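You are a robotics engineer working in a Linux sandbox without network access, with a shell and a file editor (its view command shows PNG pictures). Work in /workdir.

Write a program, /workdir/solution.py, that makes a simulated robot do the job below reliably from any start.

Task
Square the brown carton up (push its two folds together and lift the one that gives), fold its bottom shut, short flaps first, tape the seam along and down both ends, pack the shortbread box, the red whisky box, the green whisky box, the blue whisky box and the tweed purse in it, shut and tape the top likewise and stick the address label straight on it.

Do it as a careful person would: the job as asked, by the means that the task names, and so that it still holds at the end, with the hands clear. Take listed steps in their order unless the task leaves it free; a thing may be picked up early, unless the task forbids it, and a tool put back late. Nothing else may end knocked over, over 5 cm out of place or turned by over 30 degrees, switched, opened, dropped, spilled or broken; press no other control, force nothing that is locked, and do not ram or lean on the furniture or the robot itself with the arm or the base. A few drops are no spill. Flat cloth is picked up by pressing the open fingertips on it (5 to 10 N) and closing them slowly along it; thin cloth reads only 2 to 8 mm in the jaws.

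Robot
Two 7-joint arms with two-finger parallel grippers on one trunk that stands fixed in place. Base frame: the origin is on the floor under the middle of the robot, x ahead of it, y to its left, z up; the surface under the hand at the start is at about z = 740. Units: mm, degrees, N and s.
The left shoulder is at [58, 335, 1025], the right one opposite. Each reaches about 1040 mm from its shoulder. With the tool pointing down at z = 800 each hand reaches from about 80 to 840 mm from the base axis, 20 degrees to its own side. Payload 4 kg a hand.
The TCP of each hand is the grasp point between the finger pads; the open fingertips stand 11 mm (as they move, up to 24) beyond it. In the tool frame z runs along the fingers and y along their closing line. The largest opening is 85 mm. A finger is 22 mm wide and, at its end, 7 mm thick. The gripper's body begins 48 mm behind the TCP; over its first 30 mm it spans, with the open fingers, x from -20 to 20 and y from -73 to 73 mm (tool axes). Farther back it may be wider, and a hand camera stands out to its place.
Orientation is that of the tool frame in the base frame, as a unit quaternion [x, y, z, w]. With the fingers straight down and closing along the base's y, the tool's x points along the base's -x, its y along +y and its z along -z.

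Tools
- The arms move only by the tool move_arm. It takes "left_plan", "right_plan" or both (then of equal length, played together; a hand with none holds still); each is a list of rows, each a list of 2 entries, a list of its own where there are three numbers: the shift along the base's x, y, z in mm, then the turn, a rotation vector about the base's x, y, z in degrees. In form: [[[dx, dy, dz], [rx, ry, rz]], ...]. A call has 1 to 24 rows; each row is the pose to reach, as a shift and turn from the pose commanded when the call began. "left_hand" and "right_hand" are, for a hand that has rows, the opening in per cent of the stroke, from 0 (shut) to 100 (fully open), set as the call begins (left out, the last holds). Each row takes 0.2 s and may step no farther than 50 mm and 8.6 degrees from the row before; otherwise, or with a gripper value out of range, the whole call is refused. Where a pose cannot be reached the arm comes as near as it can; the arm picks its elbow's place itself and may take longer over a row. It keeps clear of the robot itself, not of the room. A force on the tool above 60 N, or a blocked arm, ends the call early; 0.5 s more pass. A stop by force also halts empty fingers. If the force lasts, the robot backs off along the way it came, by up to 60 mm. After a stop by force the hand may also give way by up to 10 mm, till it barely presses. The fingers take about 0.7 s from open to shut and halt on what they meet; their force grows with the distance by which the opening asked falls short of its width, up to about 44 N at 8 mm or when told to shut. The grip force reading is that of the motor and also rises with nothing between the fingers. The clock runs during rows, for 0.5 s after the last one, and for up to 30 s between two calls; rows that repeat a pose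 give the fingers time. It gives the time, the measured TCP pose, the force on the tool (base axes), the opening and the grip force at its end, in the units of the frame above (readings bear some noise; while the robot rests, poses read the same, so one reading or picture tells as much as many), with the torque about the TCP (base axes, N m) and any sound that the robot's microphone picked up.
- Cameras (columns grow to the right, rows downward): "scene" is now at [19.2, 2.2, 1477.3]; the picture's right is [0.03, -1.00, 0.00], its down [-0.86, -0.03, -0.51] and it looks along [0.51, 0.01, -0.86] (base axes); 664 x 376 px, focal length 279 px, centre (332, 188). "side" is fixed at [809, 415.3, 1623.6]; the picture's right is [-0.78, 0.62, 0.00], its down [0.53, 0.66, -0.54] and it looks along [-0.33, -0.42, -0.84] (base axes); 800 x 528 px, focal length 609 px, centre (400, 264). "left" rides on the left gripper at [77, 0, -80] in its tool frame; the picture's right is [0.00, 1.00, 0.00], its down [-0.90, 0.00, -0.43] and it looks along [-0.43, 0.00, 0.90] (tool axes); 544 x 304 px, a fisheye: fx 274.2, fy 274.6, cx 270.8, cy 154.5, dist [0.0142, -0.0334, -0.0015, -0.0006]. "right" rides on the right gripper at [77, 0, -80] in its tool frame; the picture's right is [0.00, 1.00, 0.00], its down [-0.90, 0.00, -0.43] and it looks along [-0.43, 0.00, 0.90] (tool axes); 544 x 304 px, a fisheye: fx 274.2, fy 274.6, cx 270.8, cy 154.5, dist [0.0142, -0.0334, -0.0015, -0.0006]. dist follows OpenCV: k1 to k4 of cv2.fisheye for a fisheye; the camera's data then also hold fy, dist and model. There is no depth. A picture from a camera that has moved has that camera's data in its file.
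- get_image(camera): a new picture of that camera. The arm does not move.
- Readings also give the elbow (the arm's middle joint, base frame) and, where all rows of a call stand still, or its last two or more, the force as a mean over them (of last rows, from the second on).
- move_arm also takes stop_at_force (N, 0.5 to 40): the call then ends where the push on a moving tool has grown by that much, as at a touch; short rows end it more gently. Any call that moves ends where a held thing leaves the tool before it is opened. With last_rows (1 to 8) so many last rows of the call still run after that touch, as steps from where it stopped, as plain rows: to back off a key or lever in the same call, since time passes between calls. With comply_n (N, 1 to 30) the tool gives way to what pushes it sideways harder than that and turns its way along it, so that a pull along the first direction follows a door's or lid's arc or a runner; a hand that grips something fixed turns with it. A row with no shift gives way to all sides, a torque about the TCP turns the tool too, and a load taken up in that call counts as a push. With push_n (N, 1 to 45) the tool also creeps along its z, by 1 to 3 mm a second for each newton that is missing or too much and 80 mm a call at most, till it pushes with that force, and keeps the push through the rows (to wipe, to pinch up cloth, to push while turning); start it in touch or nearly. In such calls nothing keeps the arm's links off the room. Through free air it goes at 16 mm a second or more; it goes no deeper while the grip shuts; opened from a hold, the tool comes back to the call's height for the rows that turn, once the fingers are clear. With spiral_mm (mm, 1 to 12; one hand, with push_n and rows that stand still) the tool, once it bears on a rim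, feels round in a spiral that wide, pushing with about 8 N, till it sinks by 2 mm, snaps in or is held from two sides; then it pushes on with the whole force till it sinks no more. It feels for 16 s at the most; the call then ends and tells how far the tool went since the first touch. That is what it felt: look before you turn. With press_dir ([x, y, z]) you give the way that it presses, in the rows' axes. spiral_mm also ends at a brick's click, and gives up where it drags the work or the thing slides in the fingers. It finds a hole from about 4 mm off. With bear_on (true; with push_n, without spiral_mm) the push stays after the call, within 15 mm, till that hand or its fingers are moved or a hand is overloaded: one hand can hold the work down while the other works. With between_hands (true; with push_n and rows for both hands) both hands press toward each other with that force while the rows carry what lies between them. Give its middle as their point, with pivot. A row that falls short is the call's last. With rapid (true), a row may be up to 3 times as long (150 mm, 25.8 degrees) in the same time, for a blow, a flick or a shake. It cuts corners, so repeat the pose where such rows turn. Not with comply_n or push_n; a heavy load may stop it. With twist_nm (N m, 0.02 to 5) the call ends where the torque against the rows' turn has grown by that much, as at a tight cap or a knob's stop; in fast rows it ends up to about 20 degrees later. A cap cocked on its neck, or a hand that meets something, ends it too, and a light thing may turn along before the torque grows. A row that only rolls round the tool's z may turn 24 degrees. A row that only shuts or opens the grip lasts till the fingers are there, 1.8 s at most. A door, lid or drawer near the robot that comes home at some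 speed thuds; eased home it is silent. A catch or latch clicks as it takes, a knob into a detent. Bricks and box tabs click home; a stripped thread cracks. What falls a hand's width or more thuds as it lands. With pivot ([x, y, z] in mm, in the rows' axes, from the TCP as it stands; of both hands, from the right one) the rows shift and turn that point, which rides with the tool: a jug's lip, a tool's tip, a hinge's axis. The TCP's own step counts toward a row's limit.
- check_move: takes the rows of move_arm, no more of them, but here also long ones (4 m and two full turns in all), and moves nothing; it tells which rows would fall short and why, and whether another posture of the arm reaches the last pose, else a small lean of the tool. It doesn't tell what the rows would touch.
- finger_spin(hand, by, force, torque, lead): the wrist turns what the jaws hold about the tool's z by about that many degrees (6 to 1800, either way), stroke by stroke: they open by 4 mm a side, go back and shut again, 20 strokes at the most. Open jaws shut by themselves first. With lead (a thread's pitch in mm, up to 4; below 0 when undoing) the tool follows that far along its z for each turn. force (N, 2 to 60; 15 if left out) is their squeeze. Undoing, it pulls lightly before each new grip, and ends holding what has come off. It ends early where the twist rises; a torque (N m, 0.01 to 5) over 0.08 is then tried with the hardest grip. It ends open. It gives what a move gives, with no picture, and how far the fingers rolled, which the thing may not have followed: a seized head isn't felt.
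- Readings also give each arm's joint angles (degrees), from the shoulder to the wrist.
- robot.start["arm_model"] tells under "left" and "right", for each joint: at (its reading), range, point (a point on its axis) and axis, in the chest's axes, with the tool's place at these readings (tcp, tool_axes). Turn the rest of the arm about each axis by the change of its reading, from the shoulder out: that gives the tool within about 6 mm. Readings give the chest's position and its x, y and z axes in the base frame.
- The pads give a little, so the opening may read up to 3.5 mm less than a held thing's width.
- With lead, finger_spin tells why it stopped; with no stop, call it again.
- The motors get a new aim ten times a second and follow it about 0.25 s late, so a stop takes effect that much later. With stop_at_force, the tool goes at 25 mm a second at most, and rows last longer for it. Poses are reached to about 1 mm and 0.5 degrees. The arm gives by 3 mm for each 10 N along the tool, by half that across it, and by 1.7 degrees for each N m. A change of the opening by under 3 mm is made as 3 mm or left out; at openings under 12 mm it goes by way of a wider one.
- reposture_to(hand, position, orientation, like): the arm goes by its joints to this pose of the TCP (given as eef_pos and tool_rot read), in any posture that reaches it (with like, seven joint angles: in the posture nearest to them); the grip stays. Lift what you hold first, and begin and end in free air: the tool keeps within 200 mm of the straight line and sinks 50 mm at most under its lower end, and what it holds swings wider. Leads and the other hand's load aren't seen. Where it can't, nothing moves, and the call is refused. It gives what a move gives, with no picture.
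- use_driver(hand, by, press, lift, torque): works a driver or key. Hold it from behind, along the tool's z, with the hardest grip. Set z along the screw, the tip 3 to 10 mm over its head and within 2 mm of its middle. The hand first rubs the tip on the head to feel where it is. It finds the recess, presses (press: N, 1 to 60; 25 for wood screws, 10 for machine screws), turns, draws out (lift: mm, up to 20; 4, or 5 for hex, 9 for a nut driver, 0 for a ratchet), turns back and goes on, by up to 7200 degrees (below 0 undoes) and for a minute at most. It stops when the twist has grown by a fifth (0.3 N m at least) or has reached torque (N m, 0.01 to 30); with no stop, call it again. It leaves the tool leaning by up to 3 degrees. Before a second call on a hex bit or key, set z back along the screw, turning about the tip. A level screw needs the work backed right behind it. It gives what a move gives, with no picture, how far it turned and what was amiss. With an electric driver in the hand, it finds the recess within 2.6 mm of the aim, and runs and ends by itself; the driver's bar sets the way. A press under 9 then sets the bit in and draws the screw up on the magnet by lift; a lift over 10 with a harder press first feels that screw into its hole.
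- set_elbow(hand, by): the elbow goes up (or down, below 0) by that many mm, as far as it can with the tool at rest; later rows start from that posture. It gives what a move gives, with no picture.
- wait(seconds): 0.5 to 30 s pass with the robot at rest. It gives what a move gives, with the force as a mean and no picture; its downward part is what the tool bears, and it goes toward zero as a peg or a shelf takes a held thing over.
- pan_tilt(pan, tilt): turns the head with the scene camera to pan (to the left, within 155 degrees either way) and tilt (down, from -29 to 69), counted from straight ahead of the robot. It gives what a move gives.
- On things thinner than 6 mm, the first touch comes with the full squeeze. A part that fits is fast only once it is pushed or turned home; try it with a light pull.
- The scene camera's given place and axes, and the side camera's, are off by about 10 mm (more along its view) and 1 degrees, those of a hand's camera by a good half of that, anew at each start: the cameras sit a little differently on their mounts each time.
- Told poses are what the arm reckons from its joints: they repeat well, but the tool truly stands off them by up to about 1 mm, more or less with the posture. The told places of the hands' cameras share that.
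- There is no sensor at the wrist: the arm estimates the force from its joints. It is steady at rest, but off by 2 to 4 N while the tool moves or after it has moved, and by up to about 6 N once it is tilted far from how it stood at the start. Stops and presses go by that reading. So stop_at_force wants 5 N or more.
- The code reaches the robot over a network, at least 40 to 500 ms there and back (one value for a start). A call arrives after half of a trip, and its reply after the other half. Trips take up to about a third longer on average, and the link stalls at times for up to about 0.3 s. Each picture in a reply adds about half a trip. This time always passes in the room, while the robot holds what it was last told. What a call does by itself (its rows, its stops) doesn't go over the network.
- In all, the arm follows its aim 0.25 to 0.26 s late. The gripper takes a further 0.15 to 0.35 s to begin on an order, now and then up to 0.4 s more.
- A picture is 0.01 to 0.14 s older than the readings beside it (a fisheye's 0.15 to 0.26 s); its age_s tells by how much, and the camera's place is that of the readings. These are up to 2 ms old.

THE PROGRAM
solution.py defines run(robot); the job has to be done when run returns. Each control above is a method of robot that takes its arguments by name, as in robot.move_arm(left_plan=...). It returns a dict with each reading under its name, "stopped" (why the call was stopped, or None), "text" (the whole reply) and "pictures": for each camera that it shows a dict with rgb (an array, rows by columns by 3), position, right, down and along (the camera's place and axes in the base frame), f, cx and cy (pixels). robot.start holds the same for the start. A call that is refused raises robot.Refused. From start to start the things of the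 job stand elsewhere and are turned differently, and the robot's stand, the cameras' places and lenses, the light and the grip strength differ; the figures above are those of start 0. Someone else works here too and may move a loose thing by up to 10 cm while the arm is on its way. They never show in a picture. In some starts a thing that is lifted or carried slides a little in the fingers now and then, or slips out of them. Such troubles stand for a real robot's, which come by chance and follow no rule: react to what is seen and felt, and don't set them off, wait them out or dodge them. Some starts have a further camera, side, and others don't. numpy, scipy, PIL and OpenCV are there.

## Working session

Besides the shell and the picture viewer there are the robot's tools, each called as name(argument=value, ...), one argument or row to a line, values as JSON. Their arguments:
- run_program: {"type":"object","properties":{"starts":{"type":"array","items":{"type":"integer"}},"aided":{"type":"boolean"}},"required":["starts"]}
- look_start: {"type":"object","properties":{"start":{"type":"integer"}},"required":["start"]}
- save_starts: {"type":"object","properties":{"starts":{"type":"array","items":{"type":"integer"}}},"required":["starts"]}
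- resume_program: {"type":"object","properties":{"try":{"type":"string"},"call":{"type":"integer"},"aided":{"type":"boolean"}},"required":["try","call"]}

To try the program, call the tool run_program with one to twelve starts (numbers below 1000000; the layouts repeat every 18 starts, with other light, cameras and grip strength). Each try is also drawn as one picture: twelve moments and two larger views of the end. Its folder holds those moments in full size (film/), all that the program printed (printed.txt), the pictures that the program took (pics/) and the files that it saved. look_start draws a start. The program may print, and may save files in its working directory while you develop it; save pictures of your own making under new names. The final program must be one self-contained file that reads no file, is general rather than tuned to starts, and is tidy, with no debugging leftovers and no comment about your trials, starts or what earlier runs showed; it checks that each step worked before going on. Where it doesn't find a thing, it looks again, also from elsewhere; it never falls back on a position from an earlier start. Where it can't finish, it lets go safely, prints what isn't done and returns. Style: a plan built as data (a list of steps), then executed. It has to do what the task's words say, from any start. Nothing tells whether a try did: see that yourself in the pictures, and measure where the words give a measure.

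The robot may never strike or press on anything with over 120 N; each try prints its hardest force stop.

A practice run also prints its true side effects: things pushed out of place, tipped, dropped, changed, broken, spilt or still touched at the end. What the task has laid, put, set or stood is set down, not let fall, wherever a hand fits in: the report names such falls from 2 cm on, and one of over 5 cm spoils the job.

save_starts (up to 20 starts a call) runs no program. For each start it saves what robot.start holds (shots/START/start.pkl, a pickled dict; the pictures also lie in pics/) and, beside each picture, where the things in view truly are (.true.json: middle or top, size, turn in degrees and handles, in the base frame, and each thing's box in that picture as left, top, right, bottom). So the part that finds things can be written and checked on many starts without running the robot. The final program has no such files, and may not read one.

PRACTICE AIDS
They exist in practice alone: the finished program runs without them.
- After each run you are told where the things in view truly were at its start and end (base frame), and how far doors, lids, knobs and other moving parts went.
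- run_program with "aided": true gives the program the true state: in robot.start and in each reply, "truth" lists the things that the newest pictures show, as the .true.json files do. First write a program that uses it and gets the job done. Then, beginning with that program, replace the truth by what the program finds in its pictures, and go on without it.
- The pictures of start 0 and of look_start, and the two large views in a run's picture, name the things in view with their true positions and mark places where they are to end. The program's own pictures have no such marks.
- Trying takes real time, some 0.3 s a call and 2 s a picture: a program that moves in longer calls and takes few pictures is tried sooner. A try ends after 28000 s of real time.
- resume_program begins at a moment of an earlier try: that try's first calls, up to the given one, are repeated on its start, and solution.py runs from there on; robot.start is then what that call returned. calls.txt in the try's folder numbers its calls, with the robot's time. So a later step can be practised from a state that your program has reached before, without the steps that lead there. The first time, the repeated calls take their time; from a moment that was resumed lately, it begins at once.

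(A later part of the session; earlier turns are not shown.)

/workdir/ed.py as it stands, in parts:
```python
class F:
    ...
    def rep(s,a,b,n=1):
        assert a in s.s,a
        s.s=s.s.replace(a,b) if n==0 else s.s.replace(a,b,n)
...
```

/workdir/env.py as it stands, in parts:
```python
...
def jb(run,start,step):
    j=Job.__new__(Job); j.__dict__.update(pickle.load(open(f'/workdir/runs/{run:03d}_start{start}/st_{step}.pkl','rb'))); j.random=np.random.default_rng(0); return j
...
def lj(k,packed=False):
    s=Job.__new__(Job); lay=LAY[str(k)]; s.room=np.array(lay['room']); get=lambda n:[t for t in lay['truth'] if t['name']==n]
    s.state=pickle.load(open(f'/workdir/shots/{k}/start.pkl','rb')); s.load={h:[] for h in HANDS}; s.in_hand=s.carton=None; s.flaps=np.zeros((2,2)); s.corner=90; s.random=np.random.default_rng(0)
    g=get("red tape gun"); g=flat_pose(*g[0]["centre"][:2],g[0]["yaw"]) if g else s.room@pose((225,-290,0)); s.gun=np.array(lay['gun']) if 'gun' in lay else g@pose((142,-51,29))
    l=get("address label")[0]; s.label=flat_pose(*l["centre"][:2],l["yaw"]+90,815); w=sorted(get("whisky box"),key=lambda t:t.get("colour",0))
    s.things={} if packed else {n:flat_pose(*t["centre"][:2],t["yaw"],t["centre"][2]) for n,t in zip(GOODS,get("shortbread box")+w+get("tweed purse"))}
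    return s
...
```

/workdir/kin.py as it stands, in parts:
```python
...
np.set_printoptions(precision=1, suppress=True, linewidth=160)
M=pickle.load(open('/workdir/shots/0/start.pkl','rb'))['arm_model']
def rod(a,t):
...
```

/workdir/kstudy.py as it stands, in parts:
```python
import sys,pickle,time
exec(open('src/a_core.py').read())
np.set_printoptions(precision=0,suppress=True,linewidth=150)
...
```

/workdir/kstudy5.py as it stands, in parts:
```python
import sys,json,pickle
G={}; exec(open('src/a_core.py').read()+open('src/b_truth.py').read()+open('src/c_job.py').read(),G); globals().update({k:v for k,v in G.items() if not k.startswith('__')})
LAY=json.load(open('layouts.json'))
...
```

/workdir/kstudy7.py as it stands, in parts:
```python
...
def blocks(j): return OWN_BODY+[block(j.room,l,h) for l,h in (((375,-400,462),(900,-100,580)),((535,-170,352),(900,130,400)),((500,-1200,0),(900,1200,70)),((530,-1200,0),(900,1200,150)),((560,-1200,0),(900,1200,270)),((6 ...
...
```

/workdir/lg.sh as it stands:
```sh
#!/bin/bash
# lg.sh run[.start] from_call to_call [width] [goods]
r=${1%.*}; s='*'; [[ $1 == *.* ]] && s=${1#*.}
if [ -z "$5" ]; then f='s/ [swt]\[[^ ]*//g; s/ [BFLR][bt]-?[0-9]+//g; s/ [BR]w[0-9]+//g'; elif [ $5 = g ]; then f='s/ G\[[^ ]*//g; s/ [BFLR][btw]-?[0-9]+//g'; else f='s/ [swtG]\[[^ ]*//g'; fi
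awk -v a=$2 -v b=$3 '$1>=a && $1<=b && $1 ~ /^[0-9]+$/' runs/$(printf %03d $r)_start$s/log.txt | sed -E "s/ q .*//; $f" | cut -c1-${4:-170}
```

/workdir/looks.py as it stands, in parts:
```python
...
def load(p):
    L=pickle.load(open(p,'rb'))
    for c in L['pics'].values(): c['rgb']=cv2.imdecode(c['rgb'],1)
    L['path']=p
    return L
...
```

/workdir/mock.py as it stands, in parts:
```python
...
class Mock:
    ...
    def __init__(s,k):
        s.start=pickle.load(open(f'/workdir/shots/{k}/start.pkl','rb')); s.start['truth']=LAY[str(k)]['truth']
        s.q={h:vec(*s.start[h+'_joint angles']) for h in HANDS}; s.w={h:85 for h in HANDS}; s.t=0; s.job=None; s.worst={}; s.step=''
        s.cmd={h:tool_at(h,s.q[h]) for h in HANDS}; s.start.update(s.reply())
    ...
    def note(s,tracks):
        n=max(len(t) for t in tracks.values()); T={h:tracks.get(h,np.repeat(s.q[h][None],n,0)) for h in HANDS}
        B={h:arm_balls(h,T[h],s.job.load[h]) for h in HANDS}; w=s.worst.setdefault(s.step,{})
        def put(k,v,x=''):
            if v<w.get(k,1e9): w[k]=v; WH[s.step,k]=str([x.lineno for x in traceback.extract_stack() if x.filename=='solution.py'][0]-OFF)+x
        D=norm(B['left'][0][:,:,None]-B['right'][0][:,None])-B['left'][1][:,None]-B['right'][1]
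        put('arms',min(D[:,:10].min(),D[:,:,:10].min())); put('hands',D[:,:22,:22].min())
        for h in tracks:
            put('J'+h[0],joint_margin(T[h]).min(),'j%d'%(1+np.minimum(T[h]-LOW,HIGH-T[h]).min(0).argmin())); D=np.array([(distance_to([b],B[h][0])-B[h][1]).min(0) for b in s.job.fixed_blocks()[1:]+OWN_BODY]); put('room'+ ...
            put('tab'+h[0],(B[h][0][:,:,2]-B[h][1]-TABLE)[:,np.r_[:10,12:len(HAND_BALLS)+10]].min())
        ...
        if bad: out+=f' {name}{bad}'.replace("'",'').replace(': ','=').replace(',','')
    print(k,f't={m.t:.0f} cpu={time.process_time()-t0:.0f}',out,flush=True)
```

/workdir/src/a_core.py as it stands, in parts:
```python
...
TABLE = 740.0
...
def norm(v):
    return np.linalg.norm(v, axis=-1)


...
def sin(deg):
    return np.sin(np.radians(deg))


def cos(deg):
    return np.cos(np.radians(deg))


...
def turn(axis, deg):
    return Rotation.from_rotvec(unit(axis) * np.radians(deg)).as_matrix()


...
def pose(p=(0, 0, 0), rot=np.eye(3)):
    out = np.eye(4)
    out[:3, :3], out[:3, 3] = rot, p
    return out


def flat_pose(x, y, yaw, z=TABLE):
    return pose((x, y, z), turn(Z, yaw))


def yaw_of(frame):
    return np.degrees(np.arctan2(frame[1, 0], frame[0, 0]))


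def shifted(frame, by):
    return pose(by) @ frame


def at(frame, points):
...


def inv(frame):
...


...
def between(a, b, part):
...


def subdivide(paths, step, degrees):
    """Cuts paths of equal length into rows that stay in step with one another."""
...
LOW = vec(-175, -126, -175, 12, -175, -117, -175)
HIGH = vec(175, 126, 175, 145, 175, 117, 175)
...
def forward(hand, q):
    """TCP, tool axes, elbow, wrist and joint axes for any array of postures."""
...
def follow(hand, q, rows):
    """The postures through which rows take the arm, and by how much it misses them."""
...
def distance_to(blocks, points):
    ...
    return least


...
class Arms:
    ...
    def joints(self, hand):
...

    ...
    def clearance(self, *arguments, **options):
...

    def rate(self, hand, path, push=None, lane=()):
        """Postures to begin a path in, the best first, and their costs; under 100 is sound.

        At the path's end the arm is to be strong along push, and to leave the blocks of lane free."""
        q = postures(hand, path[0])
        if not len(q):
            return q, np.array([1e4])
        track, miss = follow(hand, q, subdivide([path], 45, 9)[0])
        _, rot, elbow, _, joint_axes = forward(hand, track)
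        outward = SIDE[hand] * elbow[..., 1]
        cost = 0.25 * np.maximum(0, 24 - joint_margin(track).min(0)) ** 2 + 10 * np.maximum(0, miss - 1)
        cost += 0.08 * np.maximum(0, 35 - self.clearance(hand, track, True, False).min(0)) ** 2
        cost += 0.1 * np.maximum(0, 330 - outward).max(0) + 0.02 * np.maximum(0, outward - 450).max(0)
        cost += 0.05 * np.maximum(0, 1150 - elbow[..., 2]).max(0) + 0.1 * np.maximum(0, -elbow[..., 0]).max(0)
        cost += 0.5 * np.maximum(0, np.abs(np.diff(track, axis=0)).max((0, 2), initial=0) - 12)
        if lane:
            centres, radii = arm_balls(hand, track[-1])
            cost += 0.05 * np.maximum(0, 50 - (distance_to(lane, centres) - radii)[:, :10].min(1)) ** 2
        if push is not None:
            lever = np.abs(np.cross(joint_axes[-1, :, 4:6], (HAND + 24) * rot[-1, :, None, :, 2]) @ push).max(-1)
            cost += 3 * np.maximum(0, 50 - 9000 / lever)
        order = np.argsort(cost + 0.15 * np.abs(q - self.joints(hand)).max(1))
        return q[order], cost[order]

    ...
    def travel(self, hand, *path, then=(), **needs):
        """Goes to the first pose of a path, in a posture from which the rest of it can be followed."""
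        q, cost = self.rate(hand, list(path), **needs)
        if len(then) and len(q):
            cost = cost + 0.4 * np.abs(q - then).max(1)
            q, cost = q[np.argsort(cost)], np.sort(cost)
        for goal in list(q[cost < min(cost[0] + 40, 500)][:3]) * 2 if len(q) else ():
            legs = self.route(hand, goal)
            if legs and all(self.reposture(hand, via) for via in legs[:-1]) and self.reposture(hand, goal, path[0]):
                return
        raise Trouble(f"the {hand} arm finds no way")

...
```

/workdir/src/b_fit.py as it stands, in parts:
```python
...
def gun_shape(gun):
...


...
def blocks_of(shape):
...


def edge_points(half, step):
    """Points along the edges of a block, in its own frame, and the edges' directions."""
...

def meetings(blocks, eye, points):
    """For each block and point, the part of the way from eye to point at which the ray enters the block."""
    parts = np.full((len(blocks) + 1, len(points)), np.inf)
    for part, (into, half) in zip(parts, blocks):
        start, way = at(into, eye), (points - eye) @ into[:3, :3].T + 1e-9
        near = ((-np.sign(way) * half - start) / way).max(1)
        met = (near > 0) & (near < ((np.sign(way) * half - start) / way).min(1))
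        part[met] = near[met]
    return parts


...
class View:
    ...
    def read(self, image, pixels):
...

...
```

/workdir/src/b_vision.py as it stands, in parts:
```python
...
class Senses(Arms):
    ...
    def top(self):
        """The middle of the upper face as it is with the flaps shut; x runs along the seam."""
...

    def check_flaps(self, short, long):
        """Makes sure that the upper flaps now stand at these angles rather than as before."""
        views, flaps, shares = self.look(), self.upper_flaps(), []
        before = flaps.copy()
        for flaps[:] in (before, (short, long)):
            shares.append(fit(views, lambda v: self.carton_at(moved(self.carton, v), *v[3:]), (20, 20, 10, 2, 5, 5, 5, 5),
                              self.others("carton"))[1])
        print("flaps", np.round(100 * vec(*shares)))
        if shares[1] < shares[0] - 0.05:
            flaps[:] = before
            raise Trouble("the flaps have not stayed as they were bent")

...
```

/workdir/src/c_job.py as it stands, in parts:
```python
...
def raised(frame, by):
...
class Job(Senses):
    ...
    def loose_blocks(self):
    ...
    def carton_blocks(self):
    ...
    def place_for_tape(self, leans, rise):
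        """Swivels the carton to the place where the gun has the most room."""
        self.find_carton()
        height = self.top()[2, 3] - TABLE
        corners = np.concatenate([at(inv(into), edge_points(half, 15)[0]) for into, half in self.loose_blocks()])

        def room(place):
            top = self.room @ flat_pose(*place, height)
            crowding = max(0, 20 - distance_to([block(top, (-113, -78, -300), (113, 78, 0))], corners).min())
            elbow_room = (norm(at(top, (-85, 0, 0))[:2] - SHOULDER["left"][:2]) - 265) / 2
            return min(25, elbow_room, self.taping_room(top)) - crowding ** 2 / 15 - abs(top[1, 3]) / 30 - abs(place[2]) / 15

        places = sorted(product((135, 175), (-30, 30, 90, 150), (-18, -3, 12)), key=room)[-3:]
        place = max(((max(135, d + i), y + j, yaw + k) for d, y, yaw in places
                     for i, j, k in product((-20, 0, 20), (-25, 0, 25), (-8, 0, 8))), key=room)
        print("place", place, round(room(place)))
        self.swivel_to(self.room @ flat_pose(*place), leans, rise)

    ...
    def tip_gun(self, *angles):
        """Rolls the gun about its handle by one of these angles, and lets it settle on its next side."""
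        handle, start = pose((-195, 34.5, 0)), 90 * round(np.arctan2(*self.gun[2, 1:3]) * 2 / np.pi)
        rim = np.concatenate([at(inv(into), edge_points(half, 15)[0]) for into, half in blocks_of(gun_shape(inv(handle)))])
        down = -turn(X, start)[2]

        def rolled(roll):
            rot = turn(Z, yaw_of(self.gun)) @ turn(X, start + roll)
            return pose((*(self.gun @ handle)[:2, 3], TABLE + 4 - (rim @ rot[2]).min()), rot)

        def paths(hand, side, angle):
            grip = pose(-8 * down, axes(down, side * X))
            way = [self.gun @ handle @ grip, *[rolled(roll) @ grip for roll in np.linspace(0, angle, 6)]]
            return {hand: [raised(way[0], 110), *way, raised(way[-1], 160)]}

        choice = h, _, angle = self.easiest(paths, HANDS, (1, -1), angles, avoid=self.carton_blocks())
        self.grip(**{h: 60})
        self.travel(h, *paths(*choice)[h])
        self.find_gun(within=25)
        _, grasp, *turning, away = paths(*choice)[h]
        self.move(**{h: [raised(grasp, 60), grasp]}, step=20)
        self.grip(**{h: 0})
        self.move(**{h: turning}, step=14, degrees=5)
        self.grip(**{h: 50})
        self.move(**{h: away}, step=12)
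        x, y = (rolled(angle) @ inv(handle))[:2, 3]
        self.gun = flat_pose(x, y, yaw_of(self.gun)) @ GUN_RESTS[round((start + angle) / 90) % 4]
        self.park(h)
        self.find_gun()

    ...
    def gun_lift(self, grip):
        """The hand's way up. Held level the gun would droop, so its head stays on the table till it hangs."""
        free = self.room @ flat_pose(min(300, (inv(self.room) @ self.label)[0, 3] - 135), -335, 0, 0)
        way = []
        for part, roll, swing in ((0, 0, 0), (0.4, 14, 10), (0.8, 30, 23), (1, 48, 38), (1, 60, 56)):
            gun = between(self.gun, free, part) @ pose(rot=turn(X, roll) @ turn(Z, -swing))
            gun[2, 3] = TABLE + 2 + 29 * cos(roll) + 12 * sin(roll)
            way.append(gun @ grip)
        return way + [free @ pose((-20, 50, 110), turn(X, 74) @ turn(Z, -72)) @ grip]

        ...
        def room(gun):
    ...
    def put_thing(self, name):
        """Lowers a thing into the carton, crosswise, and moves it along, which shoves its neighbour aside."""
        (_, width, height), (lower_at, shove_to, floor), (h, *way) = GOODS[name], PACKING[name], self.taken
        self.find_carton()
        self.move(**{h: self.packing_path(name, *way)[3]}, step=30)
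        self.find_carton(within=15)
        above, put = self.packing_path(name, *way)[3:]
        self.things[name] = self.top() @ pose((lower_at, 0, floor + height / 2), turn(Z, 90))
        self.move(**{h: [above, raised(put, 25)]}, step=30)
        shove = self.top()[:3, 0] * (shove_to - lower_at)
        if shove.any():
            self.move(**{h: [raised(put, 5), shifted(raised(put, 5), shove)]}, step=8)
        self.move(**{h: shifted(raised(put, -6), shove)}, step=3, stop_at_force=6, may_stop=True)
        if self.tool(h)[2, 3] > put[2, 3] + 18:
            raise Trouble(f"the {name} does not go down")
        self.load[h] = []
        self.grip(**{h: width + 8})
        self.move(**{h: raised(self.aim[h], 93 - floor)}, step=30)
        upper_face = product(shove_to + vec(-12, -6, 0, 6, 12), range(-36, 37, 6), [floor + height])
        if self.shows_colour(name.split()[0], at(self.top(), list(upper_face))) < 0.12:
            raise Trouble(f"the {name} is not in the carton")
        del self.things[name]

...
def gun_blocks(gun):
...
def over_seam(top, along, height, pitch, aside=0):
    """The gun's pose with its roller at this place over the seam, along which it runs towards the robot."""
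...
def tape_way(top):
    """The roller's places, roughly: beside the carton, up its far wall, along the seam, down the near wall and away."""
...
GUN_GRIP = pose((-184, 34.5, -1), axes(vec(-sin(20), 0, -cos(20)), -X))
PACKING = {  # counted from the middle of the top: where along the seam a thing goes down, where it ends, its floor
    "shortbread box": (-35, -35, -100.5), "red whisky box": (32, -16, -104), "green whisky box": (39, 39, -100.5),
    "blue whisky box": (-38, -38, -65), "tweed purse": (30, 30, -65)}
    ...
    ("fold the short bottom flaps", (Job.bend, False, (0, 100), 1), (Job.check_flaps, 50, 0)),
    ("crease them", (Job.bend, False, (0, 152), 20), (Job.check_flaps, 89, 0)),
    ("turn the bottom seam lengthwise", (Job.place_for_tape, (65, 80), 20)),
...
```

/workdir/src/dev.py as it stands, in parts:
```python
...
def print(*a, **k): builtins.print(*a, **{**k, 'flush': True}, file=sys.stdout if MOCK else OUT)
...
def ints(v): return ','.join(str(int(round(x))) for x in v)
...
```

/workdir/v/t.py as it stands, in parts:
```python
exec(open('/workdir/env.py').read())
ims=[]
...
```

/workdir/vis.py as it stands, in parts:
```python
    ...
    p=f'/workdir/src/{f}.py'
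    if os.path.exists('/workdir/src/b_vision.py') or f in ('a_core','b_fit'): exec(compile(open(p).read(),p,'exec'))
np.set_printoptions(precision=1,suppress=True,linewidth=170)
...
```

```bash
cd /workdir && grep leant runs/069_start42/log.txt | sed -E 's/ [swt]\[[^ ]*//g; s/ [BFLR][btw]-?[0-9]+//g' | cut -c1-330; ./lg.sh 69.42 555 600 150; echo; ./lg.sh 69.43 208 243 150
```

```text
560 l403,136,848 F0,-2,0 w85 r324,-503,995 F-4,2,-2 w22 C[417,82,792]y21t90 G[301,-542,1024]y-140t48 ['the right upper arm leant on something, up to 18 N'] q -20,36,-38,118,-15,31,67 -43,35,-36,88,23,102,32
555 l403,136,848 F0,-3,-1 w85 r568,-287,1028 F-3,0,-2 w22 C[417,82,792]y21t90 G[598,-298,994]y-40t74 
559 l403,136,848 F0,-1,0 w85 r219,-350,1101 F-2,0,-2 w22 C[417,82,792]y21t90 G[183,-350,1130]y162t69 
560 l403,136,848 F0,-2,0 w85 r324,-503,995 F-4,2,-2 w22 C[417,82,792]y21t90 G[301,-542,1024]y-140t48 ['the right upper arm leant on something, up to 1
561 l403,136,848 F1,-2,0 w85 r101,-794,1208 F-2,0,-5 w22 C[417,82,792]y21t90 G[76,-807,1254]y-165t78 
562 l403,136,848 F1,-2,1 w85 r307,-731,1308 F-1,2,-4 w22 C[417,82,792]y21t90 G[283,-748,1354]y-150t87 
563 l403,136,848 F0,-2,0 w85 r528,-529,1368 F-2,0,-7 w22 C[417,82,792]y21t90 G[513,-558,1410]y-119t89 
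564 l403,136,848 F1,-2,0 w85 r498,64,1430 F-3,-4,-5 w22 C[417,82,792]y21t90 G[536,35,1454]y-41t86 
565 l403,136,848 F1,-2,0 w85 r416,210,1394 F-4,-2,-3 w22 C[417,82,792]y21t90 G[453,197,1358]y-26t84 
566 l403,136,848 F1,-2,0 w85 r697,100,1148 F-4,0,-3 w22 C[417,82,792]y21t90 G[715,94,1098]y-67t87 
567 l403,136,848 F1,-2,-1 w85 r724,-105,1034 F-5,-1,-2 w22 C[417,82,792]y21t90 G[723,-109,980]y177t85 
568 l403,136,848 F1,-2,0 w85 r569,-86,1086 F-3,0,-2 w22 C[417,82,792]y21t90 G[577,-72,1034]y140t99 
572 l403,136,848 F1,-2,-1 w85 r343,222,1364 F-4,-1,-4 w22 C[417,82,792]y21t90 G[386,204,1339]y-30t80 
573 l403,136,848 F1,-2,0 w85 r512,83,1351 F-2,1,-6 w22 C[417,82,792]y21t90 G[544,39,1348]y-60t78 
574 l403,136,848 F2,-1,0 w85 r580,-199,1387 F-2,0,-6 w22 C[417,82,792]y21t90 G[576,-249,1408]y-98t84 
575 l402,136,848 F2,-2,0 w85 r153,-680,1346 F0,2,-4 w22 C[417,82,792]y21t90 G[125,-692,1390]y-170t75 
576 l402,136,848 F1,0,0 w85 r118,-566,1083 F-4,2,-1 w22 C[417,82,792]y21t90 G[125,-616,1103]y-89t69 
577 l402,136,848 F1,-1,0 w85 r192,-411,982 F-3,2,-1 w22 C[417,82,792]y21t90 G[203,-461,964]y-82t71 
578 l402,136,848 F1,-1,0 w85 r203,-314,976 F-3,1,0 w22 C[417,82,792]y21t90 G[208,-352,938]y-85t78 
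579 l402,136,848 F1,-1,0 w85 r213,-220,1027 F-3,2,0 w22 C[417,82,792]y21t90 G[205,-236,976]y-105t96 
580 l402,136,848 F1,0,0 w85 r517,-269,1144 F-3,0,-2 w22 C[417,82,792]y21t90 G[549,-269,1101]y-18t81 
581 l402,136,848 F1,0,0 w85 r564,-286,1037 F-3,-1,-2 w22 C[417,82,792]y21t90 G[596,-296,994]y-40t75 
582 l402,136,848 F1,0,0 w85 r450,-315,803 F-4,-1,-3 w22 C[417,82,792]y21t90 G[503,-302,802]y-5t19 
583 l402,136,848 F1,-1,0 w85 r468,-356,772 F-1,1,-4 w22 C[417,82,792]y21t90 G[513,-325,770]y17t0 
584 l402,136,848 F1,-1,0 w85 r468,-356,771 F-1,0,1 w22 C[417,82,792]y21t90 G[512,-325,769]y17t0 
585 l402,136,848 F1,-1,0 w85 r468,-356,771 F0,0,0 w42 C[417,82,792]y21t90 G[512,-325,769]y17t0 
586 l402,136,848 F0,-1,0 w85 r468,-356,869 F-1,0,0 w42 C[417,82,792]y21t90 G[512,-325,769]y17t0 
593 l402,136,848 F0,-1,0 w85 r468,-356,869 F-2,0,0 w42 C[417,82,792]y21t90 G[512,-325,769]y17t0 
594 l402,136,848 F0,0,0 w85 r475,-354,857 F-2,0,0 w42 C[417,82,792]y21t90 G[512,-325,769]y17t0 
598 l402,136,848 F1,-1,0 w85 r476,-354,769 F-2,2,1 w42 C[417,82,792]y21t90 G[512,-325,769]y17t0 
599 l402,136,848 F0,-1,0 w85 r476,-354,769 F-2,2,3 w22 C[417,82,792]y21t90 G[512,-325,769]y17t0 
600 l402,136,848 F1,-1,0 w85 r541,-302,929 F-3,-2,-2 w22 C[417,82,792]y21t90 G[578,-314,904]y-37t62 

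208 l456,47,1044 F-2,-2,1 w0 r444,-412,768 F-2,1,1 w42 C[462,44,866]y-167t90 G[489,-399,769]y-5t0 
209 l456,47,1044 F-2,-2,1 w0 r444,-412,769 F0,1,2 w22 C[462,44,866]y-167t90 G[489,-399,769]y-5t0 
210 l456,47,1044 F-2,-2,1 w0 r525,-334,966 F0,-1,-3 w22 C[462,44,866]y-167t90 G[558,-347,937]y-42t67 Lw87 
211 l456,47,1044 F-2,-2,2 w0 r543,-326,1029 F-1,-1,-2 w22 C[462,44,866]y-167t90 G[572,-337,995]y-44t75 Lw87 
215 l456,47,1044 F-2,-2,2 w0 r514,-235,1009 F-1,1,-2 w22 C[462,44,866]y-167t90 G[526,-247,961]y-110t72 Lw87 
216 l456,47,1044 F-2,-2,2 w0 r287,-28,1440 F-1,0,-1 w22 C[463,69,866]y-173t90 G[321,-18,1404]y25t102 Lw87 
217 l456,47,1044 F-1,-1,2 w0 r317,-284,1257 F-1,2,-4 w22 C[463,69,866]y-173t90 G[307,-285,1207]y131t74 Lw87 
218 l456,47,1044 F-2,-1,2 w0 r277,-428,1256 F0,2,-4 w22 C[463,69,866]y-173t90 G[252,-466,1232]y-135t75 Lw87 
219 l456,47,1044 F-2,-2,3 w0 r246,-472,1383 F1,2,-3 w22 C[463,69,866]y-173t90 G[219,-497,1419]y-135t105 Lw87 
220 l456,47,1044 F-2,-3,2 w0 r242,-296,1243 F-1,2,-4 w22 C[463,69,866]y-173t90 G[265,-304,1289]y-54t67 Lw87 
221 l456,47,1044 F-2,-2,1 w0 r534,-41,1274 F-2,2,-4 w22 C[463,69,866]y-173t90 G[561,-82,1280]y-65t76 Lw87 
222 l456,47,1044 F-2,-2,1 w0 r667,-22,1214 F-1,2,-2 w22 C[463,69,866]y-173t90 G[694,-56,1189]y-58t88 Lw87 
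223 l456,47,1044 F-2,-2,1 w0 r714,-51,1163 F-1,1,-2 w22 C[463,69,866]y-173t90 G[739,-72,1126]y-40t95 Lw87 
224 l456,47,1044 F-2,-2,1 w0 r729,-108,1089 F-1,1,-2 w22 C[463,69,866]y-173t90 G[752,-110,1045]y40t106 Lw87 
225 l456,47,1044 F-2,-2,1 w0 r755,-146,1045 F-1,1,-2 w22 C[463,69,866]y-173t90 G[765,-144,995]y136t93 Lw87 
226 l456,47,1044 F-2,-2,1 w0 r585,-144,1085 F0,0,0 w22 C[419,78,866]y177t90 G[594,-124,1038]y122t105 Lw87 
230 l456,47,1044 F-2,-2,1 w0 r632,-178,1048 F-1,1,-3 w22 C[419,78,866]y177t90 G[660,-180,1006]y-16t88 Lw87 
231 l456,47,1044 F-2,-2,1 w0 r429,-104,1272 F-2,0,-2 w22 C[419,78,866]y177t90 G[447,-110,1225]y-17t91 Lw87 
232 l456,47,1044 F-2,-1,1 w0 r552,-140,1023 F-3,2,-2 w22 C[419,78,866]y177t90 G[573,-184,1010]y-81t55 Lw87 
233 l456,47,1044 F-3,-1,1 w0 r608,-378,1002 F-1,3,-3 w22 C[419,78,866]y177t90 G[629,-394,1046]y-64t71 Lw87 
234 l456,47,1044 F-3,-1,1 w0 r577,-44,1183 F-2,0,-2 w22 C[419,78,866]y177t90 G[595,-69,1142]y-89t63 Lw87 
235 l456,47,1044 F-3,-1,1 w0 r542,-326,1035 F-2,0,-1 w22 C[419,78,866]y177t90 G[573,-335,993]y-44t75 Lw87 
236 l456,47,1044 F-3,-1,1 w0 r430,-370,792 F-2,1,0 w22 C[419,78,866]y177t90 G[482,-365,789]y-14t14 Lw87 
237 l456,47,1044 F-3,-1,1 w0 r436,-411,773 F-2,1,0 w22 C[419,78,866]y177t90 G[487,-398,770]y-5t0 
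238 l456,47,1044 F-3,-1,1 w0 r437,-411,772 F0,0,5 w22 C[419,78,866]y177t90 G[487,-398,769]y-5t0 
239 l456,47,1044 F-3,-1,1 w0 r437,-412,772 F-1,-1,0 w42 C[419,78,866]y177t90 G[487,-398,769]y-5t0 
240 l456,47,1044 F-4,0,2 w0 r436,-411,871 F-1,1,-1 w42 C[419,78,866]y177t90 G[487,-398,769]y-5t0 
```

```bash
cd /workdir && cat > legs.py <<'E'
import re,glob,sys
for d in sorted(glob.glob(f'runs/{int(sys.argv[1]):03d}_start*')):
    t=open(d+'/log.txt').read(); print(d[14:],end=' ')
    for m in re.finditer(r'\n(\d+ [^\n]*)\n-- (tape_ready|put_gun_away) \d+\n(.*?)(?=\n--|\n==|\Z)',t,re.S):
        L=[l for l in m[3].split('\n') if l[:1].isdigit()]; q=lambda l:l.split(' ')[-1]
        if m[2]=='tape_ready' and L: print(f'[{q(m[1])} >{len(L)}> {q(L[-1])}]',end=' ')
        else: print('back',len(L)-5,end=' ')
    print()
E
python legs.py 69; python legs.py 68
```

```text
11 [-17,57,-7,84,108,-102,-22 >2> -13,69,-25,68,107,-104,-57] back 3 [-17,57,-6,84,108,-102,-21 >2> -12,69,-25,67,106,-104,-58] back 3 [-17,57,-7,84,108,-101,-22 >1> -17,65,-40,94,98,-77,-34] back 3 
12 [-55,80,-68,75,-20,86,126 >1> -27,74,-46,71,-53,98,117] back 13 [-55,80,-68,76,-21,86,126 >9> -20,67,-32,79,116,-102,-53] back 10 
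13 [-26,57,-10,86,116,-103,-21 >2> -20,69,-31,72,114,-104,-57] back 3 
2 
36 [-38,56,-13,88,121,-104,-19 >1> -31,65,-25,78,115,-110,-53] back 3 [-38,56,-13,88,121,-104,-19 >1> -14,60,-27,98,90,-86,-30] back 11 
37 [-30,52,-4,100,114,-103,-10 >1> -5,58,-9,92,88,-103,-37] back 3 [-29,52,-4,99,114,-103,-10 >1> -4,59,-8,88,88,-104,-40] back 2 [-29,52,-4,100,114,-103,-10 >2> -10,58,-26,106,84,-86,-22] back 3 
4 [-8,56,-1,85,103,-103,-20 >2> -4,60,-25,95,88,-87,-32] back 3 [-8,56,-1,85,103,-103,-21 >1> -10,66,-39,90,97,-76,-35] back 2 
41 [-25,52,-4,97,112,-103,-12 >1> -4,62,-1,79,91,-116,-47] back 4 [-25,52,-4,98,112,-103,-12 >2> -10,58,-25,102,87,-87,-26] back 2 
42 [-53,81,-68,70,-22,84,125 >1> -29,76,-52,74,-57,81,122] back 2 [-53,84,-73,70,-17,83,121 >25> -34,45,-54,98,38,70,164] [-53,83,-73,70,-18,83,121 >7> -20,71,-37,69,115,-98,-59] back 15 
43 [-59,75,-60,77,-29,84,132 >23> -48,38,-54,108,35,57,152] [-59,76,-60,76,-29,84,132 >9> -24,70,-34,72,113,-98,-56] back 7 [-59,75,-60,77,-29,84,133 >3> -51,72,-56,82,-41,85,145] 
44 [-21,55,-4,89,106,-102,-18 >1> -8,64,-2,74,90,-115,-51] back 4 [-20,55,-1,90,104,-102,-17 >2> -13,58,-24,102,87,-88,-27] back 2 
46 [-19,49,-2,108,110,-100,-5 >1> 2,58,-17,94,85,-94,-33] back 2 [-30,50,-18,108,115,-89,-9 >1> -2,58,-16,95,89,-96,-34] back 2 
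11 [-17,57,-6,83,108,-103,-22 >2> -11,69,-18,65,103,-110,-59] back 2 [-18,58,-6,83,109,-103,-22 >1> -4,63,-9,75,91,-107,-50] back 2 
12 [-55,80,-68,74,-20,87,126 >3> -34,76,-54,73,-44,93,120] [-55,103,-107,75,-165,-84,-85 >9> -22,78,-54,67,-47,94,111] back 2 [-55,80,-67,75,-21,87,126 >1> -34,71,-43,78,-56,95,123] back 2 [-55,80,-67,74,-21,88,127 >2> -55,80,-67,74,-21,88,127] 
13 [-22,56,-7,87,114,-104,-19 >2> -18,67,-27,74,111,-104,-54] back 2 
14 [-9,64,-3,65,103,-106,-33 >1> -4,64,-27,83,93,-87,-41] back 2 [-11,64,-7,64,106,-104,-34 >2> -4,61,-27,95,84,-83,-29] back 2 
15 [-34,55,-9,89,116,-103,-18 >1> -6,62,-6,77,92,-110,-48] back 2 [-34,56,-9,89,115,-103,-18 >1> -21,65,-33,87,102,-87,-42] back 2 
16 [-12,58,-4,80,106,-104,-23 >1> -4,66,-9,70,93,-109,-54] back 2 [-12,58,-4,80,105,-103,-24 >2> -16,68,-45,94,101,-72,-34] back 2 
17 [-18,56,-8,86,112,-103,-20 >1> -7,66,-9,70,99,-116,-54] back 2 [-19,56,-8,87,112,-103,-20 >1> 1,63,-4,77,95,-115,-49] back 2 
2 [-8,59,-3,78,101,-100,-26 >1> -11,66,-39,90,96,-76,-35] back 2 [-7,60,-2,77,100,-102,-26 >1> -6,65,-33,86,93,-80,-38] back 2 
3 [-55,82,-68,62,-22,87,124 >1> -33,72,-47,80,-63,81,128] back 3 [-55,82,-67,63,-22,87,123 >6> -10,57,1,94,79,-108,-36] back 7 
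4 [-8,56,-1,85,103,-103,-20 >3> -18,70,-51,97,101,-66,-30] back 2 [-8,56,-1,85,103,-103,-20 >3> -13,68,-45,92,100,-71,-34] back 2 
9 [-18,60,-3,75,103,-104,-27 >1> -11,64,-20,78,94,-96,-46] back 2 [-17,60,-1,75,102,-104,-27 >1> -16,65,-33,88,95,-82,-38] back 2 
```

```bash
cd /workdir && cat > k13.py <<'E'
exec(open('/workdir/env.py').read())
for run,st,step in ((69,42,'tape1'),(69,42,'tape2'),(69,43,'tape1'),(69,43,'tape2'),(69,12,'tape1'),(69,12,'tape2'),(68,3,'tape1'),(68,3,'tape2'),(69,36,'tape1'),(69,36,'tape2'),(68,15,'tape1'),(69,41,'tape1')):
    j=jb(run,st,step); j.state=pickle.load(open(f'/workdir/shots/0/start.pkl','rb'))
    out=f'{st} {step} room y {j.room[1,3]:.0f} gun y {j.gun[1,3]:.0f} yaw {yaw_of(j.gun):.0f}'
    for name,path in (('pick',[raised(j.gun@GUN_GRIP,90),*j.gun_lift(GUN_GRIP)]),('tape',[over_seam(j.top(),*p)@GUN_GRIP for p in tape_way(j.top())])):
        q,c=j.rate('right',path)
        for fam in (q[:,5]>0,q[:,5]<0):
            if fam.any():
                i=np.flatnonzero(fam)[c[fam].argmin()]; tr_,m=follow('right',q[i],subdivide([path],45,9)[0]); mar=np.minimum(tr_-LOW,HIGH-tr_).min(0)
                out+=f'\n   {name} {c[i]:.0f} {ints(q[i])} > {ints(tr_[-1])} j{mar.argmin()+1}:{mar.min():.0f} gap {j.clearance("right",tr_,True,False).min():.0f}'
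    print(out)
E
python k13.py
```

```text
42 tape1 room y -54 gun y -332 yaw 17
   pick 62 -31,55,-62,88,43,87,159 > -54,82,-72,71,-19,83,122 j7:16 gap 13
   pick 118 -36,76,-93,88,-116,-110,-38 > -55,100,-106,71,-166,-82,-84 j6:7 gap 15
   tape 60 -35,91,-83,76,-28,63,104 > -37,95,-99,124,-27,23,132 j4:11 gap 44
   tape 53 -20,67,-33,76,107,-92,-52 > -20,48,-42,124,100,-82,1 j4:11 gap 52
42 tape2 room y -54 gun y -332 yaw 17
   pick 62 -31,55,-62,88,43,87,159 > -54,82,-72,71,-19,83,122 j7:16 gap 13
   pick 118 -36,76,-93,88,-116,-110,-38 > -55,100,-106,71,-166,-82,-84 j6:7 gap 15
   tape 99 -33,91,-83,71,-25,74,99 > -44,100,-88,123,-16,40,129 j2:12 gap 12
   tape 56 -16,67,-26,71,108,-103,-56 > -17,56,-28,123,116,-90,7 j4:12 gap 28
43 tape1 room y -71 gun y -461 yaw -5
   pick 41 -36,45,-43,93,27,75,160 > -59,73,-57,78,-32,85,134 j7:14 gap 23
   pick 107 1,39,19,93,171,-69,15 > -33,59,-2,78,114,-113,-22 j5:4 gap 36
   tape 99 -39,91,-83,75,-25,71,100 > -47,93,-97,125,-24,33,126 j4:10 gap 15
   tape 60 -19,65,-20,75,103,-106,-52 > -17,42,-23,125,107,-99,2 j4:10 gap 28
43 tape2 room y -71 gun y -461 yaw -5
   pick 41 -36,45,-43,93,27,75,160 > -59,73,-57,78,-32,85,134 j7:14 gap 23
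   pick 107 1,39,19,93,171,-69,15 > -33,59,-2,78,114,-113,-22 j5:4 gap 36
   tape 199 -42,91,-82,82,-28,61,106 > -43,103,-90,128,-21,23,138 j7:4 gap 4
   tape 58 -19,63,-20,82,100,-100,-46 > -12,54,-23,128,101,-91,17 j4:11 gap 25
12 tape1 room y -74 gun y -392 yaw 6
   pick 19 -40,49,-59,100,37,78,153 > -56,78,-67,77,-22,86,126 j7:22 gap 23
   pick 106 -46,79,-100,100,-119,-110,-54 > -57,103,-109,77,-164,-84,-87 j6:7 gap 19
   tape 88 -36,88,-77,75,-28,80,101 > -51,88,-93,127,-28,49,127 j4:10 gap 20
   tape 76 -22,68,-33,75,117,-104,-57 > -31,46,-39,127,122,-93,-5 j4:10 gap 20
12 tape2 room y -74 gun y -392 yaw 6
   pick 19 -40,49,-59,100,37,78,153 > -56,78,-67,77,-22,86,126 j7:22 gap 23
   pick 106 -46,79,-100,100,-119,-110,-54 > -57,103,-109,77,-164,-84,-87 j6:7 gap 19
   tape 101 -37,91,-82,82,-24,73,100 > -48,100,-86,131,-15,41,128 j4:9 gap 18
   tape 90 -24,68,-39,82,120,-97,-54 > -30,62,-43,131,126,-76,3 j4:9 gap 18
3 tape1 room y -86 gun y -467 yaw -7
   pick 12 -36,55,-53,79,35,86,154 > -56,81,-68,64,-23,87,123 j7:21 gap 29
   pick 81 -43,76,-92,79,-117,-109,-46 > -57,100,-108,64,-165,-85,-84 j6:8 gap 28
   tape 80 -43,91,-82,80,-28,61,106 > -44,95,-99,127,-28,19,133 j4:8 gap 52
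   tape 68 -18,62,-14,80,95,-105,-47 > -9,41,-17,127,95,-100,6 j4:8 gap 64
3 tape2 room y -86 gun y -467 yaw -7
   pick 12 -36,55,-53,79,35,86,154 > -56,81,-68,64,-23,87,123 j7:21 gap 29
   pick 81 -43,76,-92,79,-117,-109,-46 > -57,100,-108,64,-165,-85,-84 j6:8 gap 28
   tape 604 -49,98,-92,94,-23,38,109 > -35,112,-98,129,-12,-3,137 j2:5 gap -44
   tape 61 -27,61,-28,94,93,-87,-35 > -12,58,-34,129,79,-81,28 j4:10 gap 25
36 tape1 room y -43 gun y -436 yaw -10
   pick 63 -29,42,-36,95,20,71,156 > -59,68,-53,89,-36,82,141 j7:10 gap 25
   pick 88 5,38,19,95,168,-69,8 > -31,55,-1,89,117,-111,-15 j6:6 gap 26
   tape 491 -50,97,-93,79,-13,76,89 > -63,101,-105,130,-9,45,103 j2:4 gap -32
   tape 95 -31,65,-27,79,116,-109,-53 > -39,43,-31,130,126,-99,-1 j4:7 gap 21
36 tape2 room y -43 gun y -436 yaw -10
   pick 63 -29,42,-36,95,20,71,156 > -59,68,-53,89,-36,82,141 j7:10 gap 25
   pick 88 5,38,19,95,168,-69,8 > -31,55,-1,89,117,-111,-15 j6:6 gap 26
   tape 993 -33,117,-116,99,30,32,65 > -19,101,-87,131,56,-20,68 j2:6 gap -70
   tape 60 -28,69,-52,99,103,-65,-32 > -11,74,-61,131,73,-54,42 j4:10 gap 40
15 tape1 room y -10 gun y -386 yaw -3
   pick 124 -21,46,-33,85,20,76,160 > -57,68,-54,90,-39,77,142 j7:10 gap 5
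   pick 160 8,43,17,85,169,-74,8 > -30,55,-3,90,113,-106,-16 j5:6 gap 5
   tape 268 -35,87,-77,79,-33,66,108 > -38,91,-96,127,-35,26,140 j7:3 gap -7
   tape 84 -20,67,-33,79,108,-93,-51 > -20,47,-42,127,102,-83,2 j4:8 gap 21
41 tape1 room y 39 gun y -325 yaw -4
   pick 154 -14,37,-29,101,13,66,155 > -53,66,-53,98,-43,72,148 j7:7 gap 4
   pick 63 19,36,20,101,166,-66,4 > -25,52,-3,98,111,-103,-12 j5:9 gap 36
   tape 572 -36,97,-93,80,-15,62,94 > -38,100,-104,129,-10,23,113 j4:6 gap -42
   tape 160 -20,66,-33,80,110,-95,-51 > -21,47,-41,129,105,-84,2 j4:6 gap 4
```

```bash
cd /workdir && cat > k14.py <<'E'
exec(open('/workdir/env.py').read())
def lift(self,grip,yaws,aside,last):
    free = self.room @ flat_pose(min(300, (inv(self.room) @ self.label)[0, 3] - 135), aside, 0, 0)
    way = []
    for (part, roll, swing),yaw in zip(((0, 0, 0), (0.4, 14, 10), (0.8, 30, 23), (1, 48, 38), (1, 60, 56)),yaws):
        gun = between(self.gun, free, part) @ pose(rot=turn(Z,yaw)@turn(X, roll) @ turn(Z, -swing))
        gun[2, 3] = TABLE + 2 + 29 * cos(roll) + 12 * sin(roll)
        way.append(gun @ grip)
    return way + [free @ pose(last, turn(Z,yaws[-1])@turn(X, 74) @ turn(Z, -72)) @ grip]
V=[((0,)*6,-335,(-20,50,110)),((0,0,0,-5,-10,-15),-335,(-20,50,110)),((0,0,-5,-12,-20,-25),-335,(-20,50,110)),((0,0,-5,-12,-20,-20),-335,(-20,80,130)),((0,-3,-10,-20,-30,-30),-335,(-20,60,130))]
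for k in range(18):
    j=lj(k,True); out=f'{k:2d} '
    for v in V:
        w=lift(j,GUN_GRIP,*v); out+=' |'
        for path in ([raised(j.gun@GUN_GRIP,90),*w],):
            q,c=j.rate('right',path); fam=(q[:,5]<0)&(q[:,4]>0)
            if fam.any():
                i=np.flatnonzero(fam)[c[fam].argmin()]; tr_,m=follow('right',q[i],subdivide([path],45,9)[0]); mar=np.minimum(tr_-LOW,HIGH-tr_).min(0)
                out+=f' {c[i]:4.0f} j{mar.argmin()+1}:{mar.min():2.0f} g{j.clearance("right",tr_,True,False).min():3.0f}'
            else: out+=' none'
    print(out)
E
python k14.py
```

```text
 0  |  106 j6: 6 g 20 |   72 j6:10 g 20 |   61 j5:12 g 20 |   61 j5:12 g 20 |   47 j6:15 g 20
 1  |   69 j5: 8 g 36 |   38 j5:14 g 36 |   38 j5:14 g 36 |   38 j5:14 g 36 |   27 j6:17 g 36
 2  |   35 j5:16 g 36 |   22 j5:21 g 36 |   21 j6:24 g 36 |   21 j6:24 g 36 |   21 j5:25 g 36
 3  |  107 j6: 4 g 36 |   56 j5: 9 g 36 |   28 j5:14 g 36 |   30 j6:14 g 36 |   27 j6:15 g 36
 4  |   38 j6:16 g 30 |   26 j6:20 g 30 |   24 j5:22 g 30 |   24 j5:22 g 30 |   24 j5:22 g 30
 5  |   63 j5: 9 g 36 |   35 j5:14 g 36 |   32 j6:16 g 36 |   30 j6:16 g 36 |   21 j6:19 g 36
 6  |  162 j6:-1 g 36 |   96 j6: 6 g 36 |   57 j5:10 g 36 |   57 j5:10 g 36 |   49 j6:12 g 36
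 7  |  118 j6: 2 g 36 |   64 j5: 9 g 36 |   50 j6:11 g 36 |   53 j6:10 g 36 |   33 j5:14 g 36
 8  |   78 j6:14 g 12 |   64 j6:19 g 12 |   60 j5:21 g 12 |   60 j5:21 g 12 |   60 j5:21 g 12
 9  |   36 j6:14 g 36 |   19 j5:20 g 36 |   17 j6:22 g 36 |   17 j6:22 g 36 |   16 j5:24 g 36
10  |   46 j5:13 g 36 |   27 j5:18 g 36 |   35 j4:15 g 36 |   27 j5:18 g 36 |   57 j4:11 g 36
11  |   42 j5:13 g 36 |   23 j5:18 g 36 |   18 j6:21 g 36 |   18 j6:21 g 36 |   17 j5:23 g 36
12  |  168 j6:-2 g 36 |  103 j6: 4 g 36 |   76 j5: 7 g 36 |   76 j5: 7 g 36 |   54 j6:11 g 36
13  |   83 j5: 7 g 36 |   48 j5:12 g 36 |   34 j6:15 g 36 |   34 j6:15 g 36 |   27 j5:17 g 36
14  |   91 j5:13 g 11 |   71 j5:18 g 11 |   63 j5:23 g 11 |   63 j5:23 g 11 |   63 j5:23 g 11
15  |  145 j5: 6 g  8 |  108 j5:11 g  8 |   84 j6:16 g  8 |   83 j5:16 g  8 |   83 j5:16 g  8
16  |   48 j6:13 g 36 |   27 j6:18 g 36 |   24 j5:19 g 36 |   24 j5:19 g 36 |   21 j6:23 g 36
17  |   71 j6: 9 g 36 |   42 j5:14 g 36 |   25 j5:18 g 36 |   25 j5:18 g 36 |   25 j5:18 g 36
```

```bash
cd /workdir && python - <<'P'
t=open('k14.py').read()
t=t[:t.index('V=[')]+'''
V=[((0,)*6,-335,(-20,50,110)),((0,0,0,0,-12,-25),-335,(-20,50,110)),((0,0,0,0,-15,-30),-335,(-20,30,110)),((0,0,0,-5,-20,-30),-335,(-20,40,110)),((0,0,0,-10,-25,-35),-335,(-20,40,110))]
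for run,st in ((69,36),(69,37),(68,2),(68,3),(69,4),(69,41),(69,42),(69,43),(69,44),(68,9),(69,46),(69,11),(69,12),(69,13),(68,14),(68,15),(68,16),(68,17)):
    j=jb(run,st,'tape1'); j.state=pickle.load(open(f'/workdir/shots/0/start.pkl','rb')); out=f'{st%18:2d} '
    for v in V:
        w=lift(j,GUN_GRIP,*v); out+=' |'
        rows=subdivide([w],20,4)[0]; pts=np.concatenate([at(inv(into), edge_points(half, 15)[0]) for into, half in gun_blocks(inv(GUN_GRIP))])
        gap=min(distance_to(j.carton_blocks(),at(r,pts)).min() for r in rows)
        for path in ([raised(j.gun@GUN_GRIP,90),*w],):
            q,c=j.rate('right',path); fam=(q[:,5]<0)&(q[:,4]>0)
            if fam.any():
                i=np.flatnonzero(fam)[c[fam].argmin()]; tr_,m=follow('right',q[i],subdivide([path],45,9)[0]); mar=np.minimum(tr_-LOW,HIGH-tr_).min(0)
                out+=f' {c[i]:3.0f} j{mar.argmin()+1}:{mar.min():2.0f} c{gap:3.0f}'
            else: out+=' none'
    print(out)
'''
open('k14.py','w').write(t)
P
python k14.py
```

```text
 0  |  88 j6: 6 c  8 |  49 j5:12 c  8 |  49 j5:12 c  8 |  48 j6:13 c -3 |  35 j6:15 c-12
 1  |  67 j5: 9 c162 |  36 j5:14 c155 |  37 j5:14 c154 |  37 j5:14 c142 |  29 j6:16 c130
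 2  |  35 j5:16 c143 |  22 j6:23 c133 |  21 j6:24 c130 |  21 j5:25 c121 |  21 j5:25 c111
 3  | 100 j6: 4 c169 |  35 j6:13 c168 |  28 j6:14 c166 |  28 j5:14 c155 |  23 j6:16 c143
 4  |  43 j6:15 c155 |  24 j5:22 c143 |  24 j5:22 c139 |  24 j5:22 c131 |  24 j5:22 c121
 5  |  63 j5: 9 c 64 |  34 j6:15 c 61 |  33 j6:15 c 60 |  28 j6:17 c 48 |  24 j4:18 c 38
 6  | 173 j6:-2 c162 |  61 j6:10 c159 |  58 j5:10 c157 |  57 j5:10 c146 |  53 j6:11 c134
 7  | 107 j5: 4 c128 |  51 j6:11 c127 |  45 j6:12 c126 |  37 j6:13 c114 |  32 j5:14 c104
 8  |  74 j6:14 c 11 |  54 j5:21 c 11 |  54 j5:21 c 11 |  54 j5:21 c -1 |  54 j5:21 c-11
 9  |  40 j6:13 c112 |  19 j5:20 c109 |  18 j6:21 c107 |  17 j6:23 c 97 |  16 j5:24 c 84
10  |  47 j5:12 c188 |  33 j4:16 c181 |  47 j4:13 c180 |  48 j4:12 c169 |  75 j4: 8 c156
11  |  42 j5:13 c  7 |  18 j6:21 c  7 |  17 j6:22 c  7 |  17 j5:23 c -3 |  17 j5:23 c-12
12  | 160 j6:-1 c 89 |  77 j5: 7 c 89 |  77 j5: 7 c 88 |  74 j6: 8 c 76 |  53 j6:11 c 67
13  |  82 j5: 7 c 31 |  41 j6:14 c 31 |  37 j6:15 c 31 |  32 j6:16 c 20 |  27 j5:17 c 11
14  |  81 j6:12 c154 |  55 j6:19 c144 |  53 j6:19 c141 |  48 j5:23 c132 |  48 j5:23 c122
15  | 160 j5: 6 c124 | 103 j6:15 c123 | 101 j6:15 c122 |  98 j5:16 c110 |  98 j5:16 c100
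16  |  54 j6:12 c 17 |  24 j5:19 c 16 |  24 j5:19 c 15 |  24 j5:19 c  3 |  22 j6:22 c -9
17  |  73 j5: 9 c  8 |  29 j6:17 c  8 |  27 j6:18 c  8 |  25 j5:18 c -3 |  25 j5:18 c-12
```

```bash
cd /workdir && python - <<'P'
from ed import F
with F('src/c_job.py') as f:
    f.rep('''        for part, roll, swing in ((0, 0, 0), (0.4, 14, 10), (0.8, 30, 23), (1, 48, 38), (1, 60, 56)):
            gun = between(self.gun, free, part) @ pose(rot=turn(X, roll) @ turn(Z, -swing))''','''        for part, yaw, roll, swing in ((0, 0, 0, 0), (0.4, 0, 14, 10), (0.8, 0, 30, 23), (1, 0, 48, 38), (1, -13, 60, 56)):
            gun = between(self.gun, free, part) @ pose(rot=turn(Z, yaw) @ turn(X, roll) @ turn(Z, -swing))''')
    f.rep("free @ pose((-20, 50, 110), turn(X, 74) @ turn(Z, -72))","free @ pose((-20, 45, 110), turn(Z, -26) @ turn(X, 74) @ turn(Z, -72))")
    f.rep('''        corners = np.concatenate([at(inv(into), edge_points(half, 15)[0]) for into, half in self.loose_blocks()])
''','''        corners = rims(self.loose_blocks() + [b for gun in self.gun_lift(pose()) for b in gun_blocks(gun)])
''')
    f.rep('''        rim = np.concatenate([at(inv(into), edge_points(half, 15)[0]) for into, half in blocks_of(gun_shape(inv(handle)))])
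''','''        rim = rims(blocks_of(gun_shape(inv(handle))))
''')
    f.rep('"shortbread box": (-35, -35, -100.5)','"shortbread box": (-39, -39, -100.5)')
    f.rep("[raised(put, 5), shifted(raised(put, 5), shove)]","[raised(put, 9), shifted(raised(put, 9), shove)]")
    f.rep("(Job.check_flaps, 89, 0)","(Job.check_flaps, 89, 0, 0.15)")
with F('src/b_vision.py') as f:
    f.rep("def check_flaps(self, short, long):","def check_flaps(self, short, long, allowance=0.05):")
    f.rep("shares[0] - 0.05:","shares[0] - allowance:")
with F('src/b_fit.py') as f:
    f.rep('''def meetings(''','''def rims(blocks):
    """Points along the edges of these blocks."""
    return np.concatenate([at(inv(into), edge_points(half, 15)[0]) for into, half in blocks])


def meetings(''')
with F('src/a_core.py') as f:
    f.rep("np.argsort(cost + 0.15 * np.abs(q - self.joints(hand)).max(1))","np.argsort(cost + (0.6 if self.load[hand] else 0.15) * np.abs(q - self.joints(hand)).max(1))")
    f.rep("cost = cost + 0.4 * np.abs(q - then).max(1)","cost = cost + 0.8 * np.abs(q - then).max(1)")
with F('mock.py') as f:
    f.rep("        for h in tracks:\n","        if s.job.in_hand is not None and 'right' in tracks:\n            p=forward('right',T['right'])[0]; s.gl[s.step]=s.gl.get(s.step,0)+int(norm(np.diff(p,axis=0)).sum())\n        for h in tracks:\n")
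    f.rep("s.worst={}; s.step=''","s.worst={}; s.step=''; s.gl={}")
    f.rep("print(k,f't={m.t:.0f} cpu={time.process_time()-t0:.0f}',out","print(k,f't={m.t:.0f} gun',*m.gl.values(),out")
P
python mk.py; ./mock2.sh 60
```

```text
0 t=1214 gun 2813 3023  tape1{roomr=5@525b9/8} label{roomr=2
1 t=1235 gun 2780 2771  bottomup{Jr=3@230j4 roomr=12@230b7/8
2 t=1202 gun 2683 2713  upright{roomr=8@230b7/8}
3 t=1234 gun 2705 2946  pack5{Jl=3@622j4 rooml=-5@622b4/22}
4 t=1280 gun 2780 2650 672  square{Jl=3@120j4 roomr=10@117b1
5 t=1223 gun 2556 2772  bottomup{Jr=2@230j4 roomr=-9@230b7/8
6 t=1188 gun 2625 2610  bottomup{Jr=1@230j4}
7 t=1217 gun 2768 2770  label{roomr=-31@672b9/22}
8 t=1224 gun 2736 2671  tape1{roomr=6@445b1/8} upright{roomr
9 t=1211 gun 2828 2732  pack1{rooml=8@622b9/22}
10 t=1211 gun 2776 2795  tape1{roomr=5@525b2/26} tape2{roomr
11 t=1210 gun 2478 2457 686  bottomup{Jr=3@230j4} upright{Jr
12 t=1219 gun 2639 2694  upright{roomr=11@230b7/8} pack5{roo
13 t=1244 gun 2523 2540  bottomup{Jr=0@230j4 roomr=4@230b7/8
14 t=1203 gun 2716 3050  tape1{roomr=5@445b1/8} upright{room
15 t=1226 gun 2960 3081  bottomup{Jr=5@230j6} short1{Jr=5@29
16 t=1225 gun 2530 2578  upright{roomr=9@230b7/8}
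17 t=1232 gun 2584 2600  bottomup{Jr=3@230j4 roomr=-15@230b7
```

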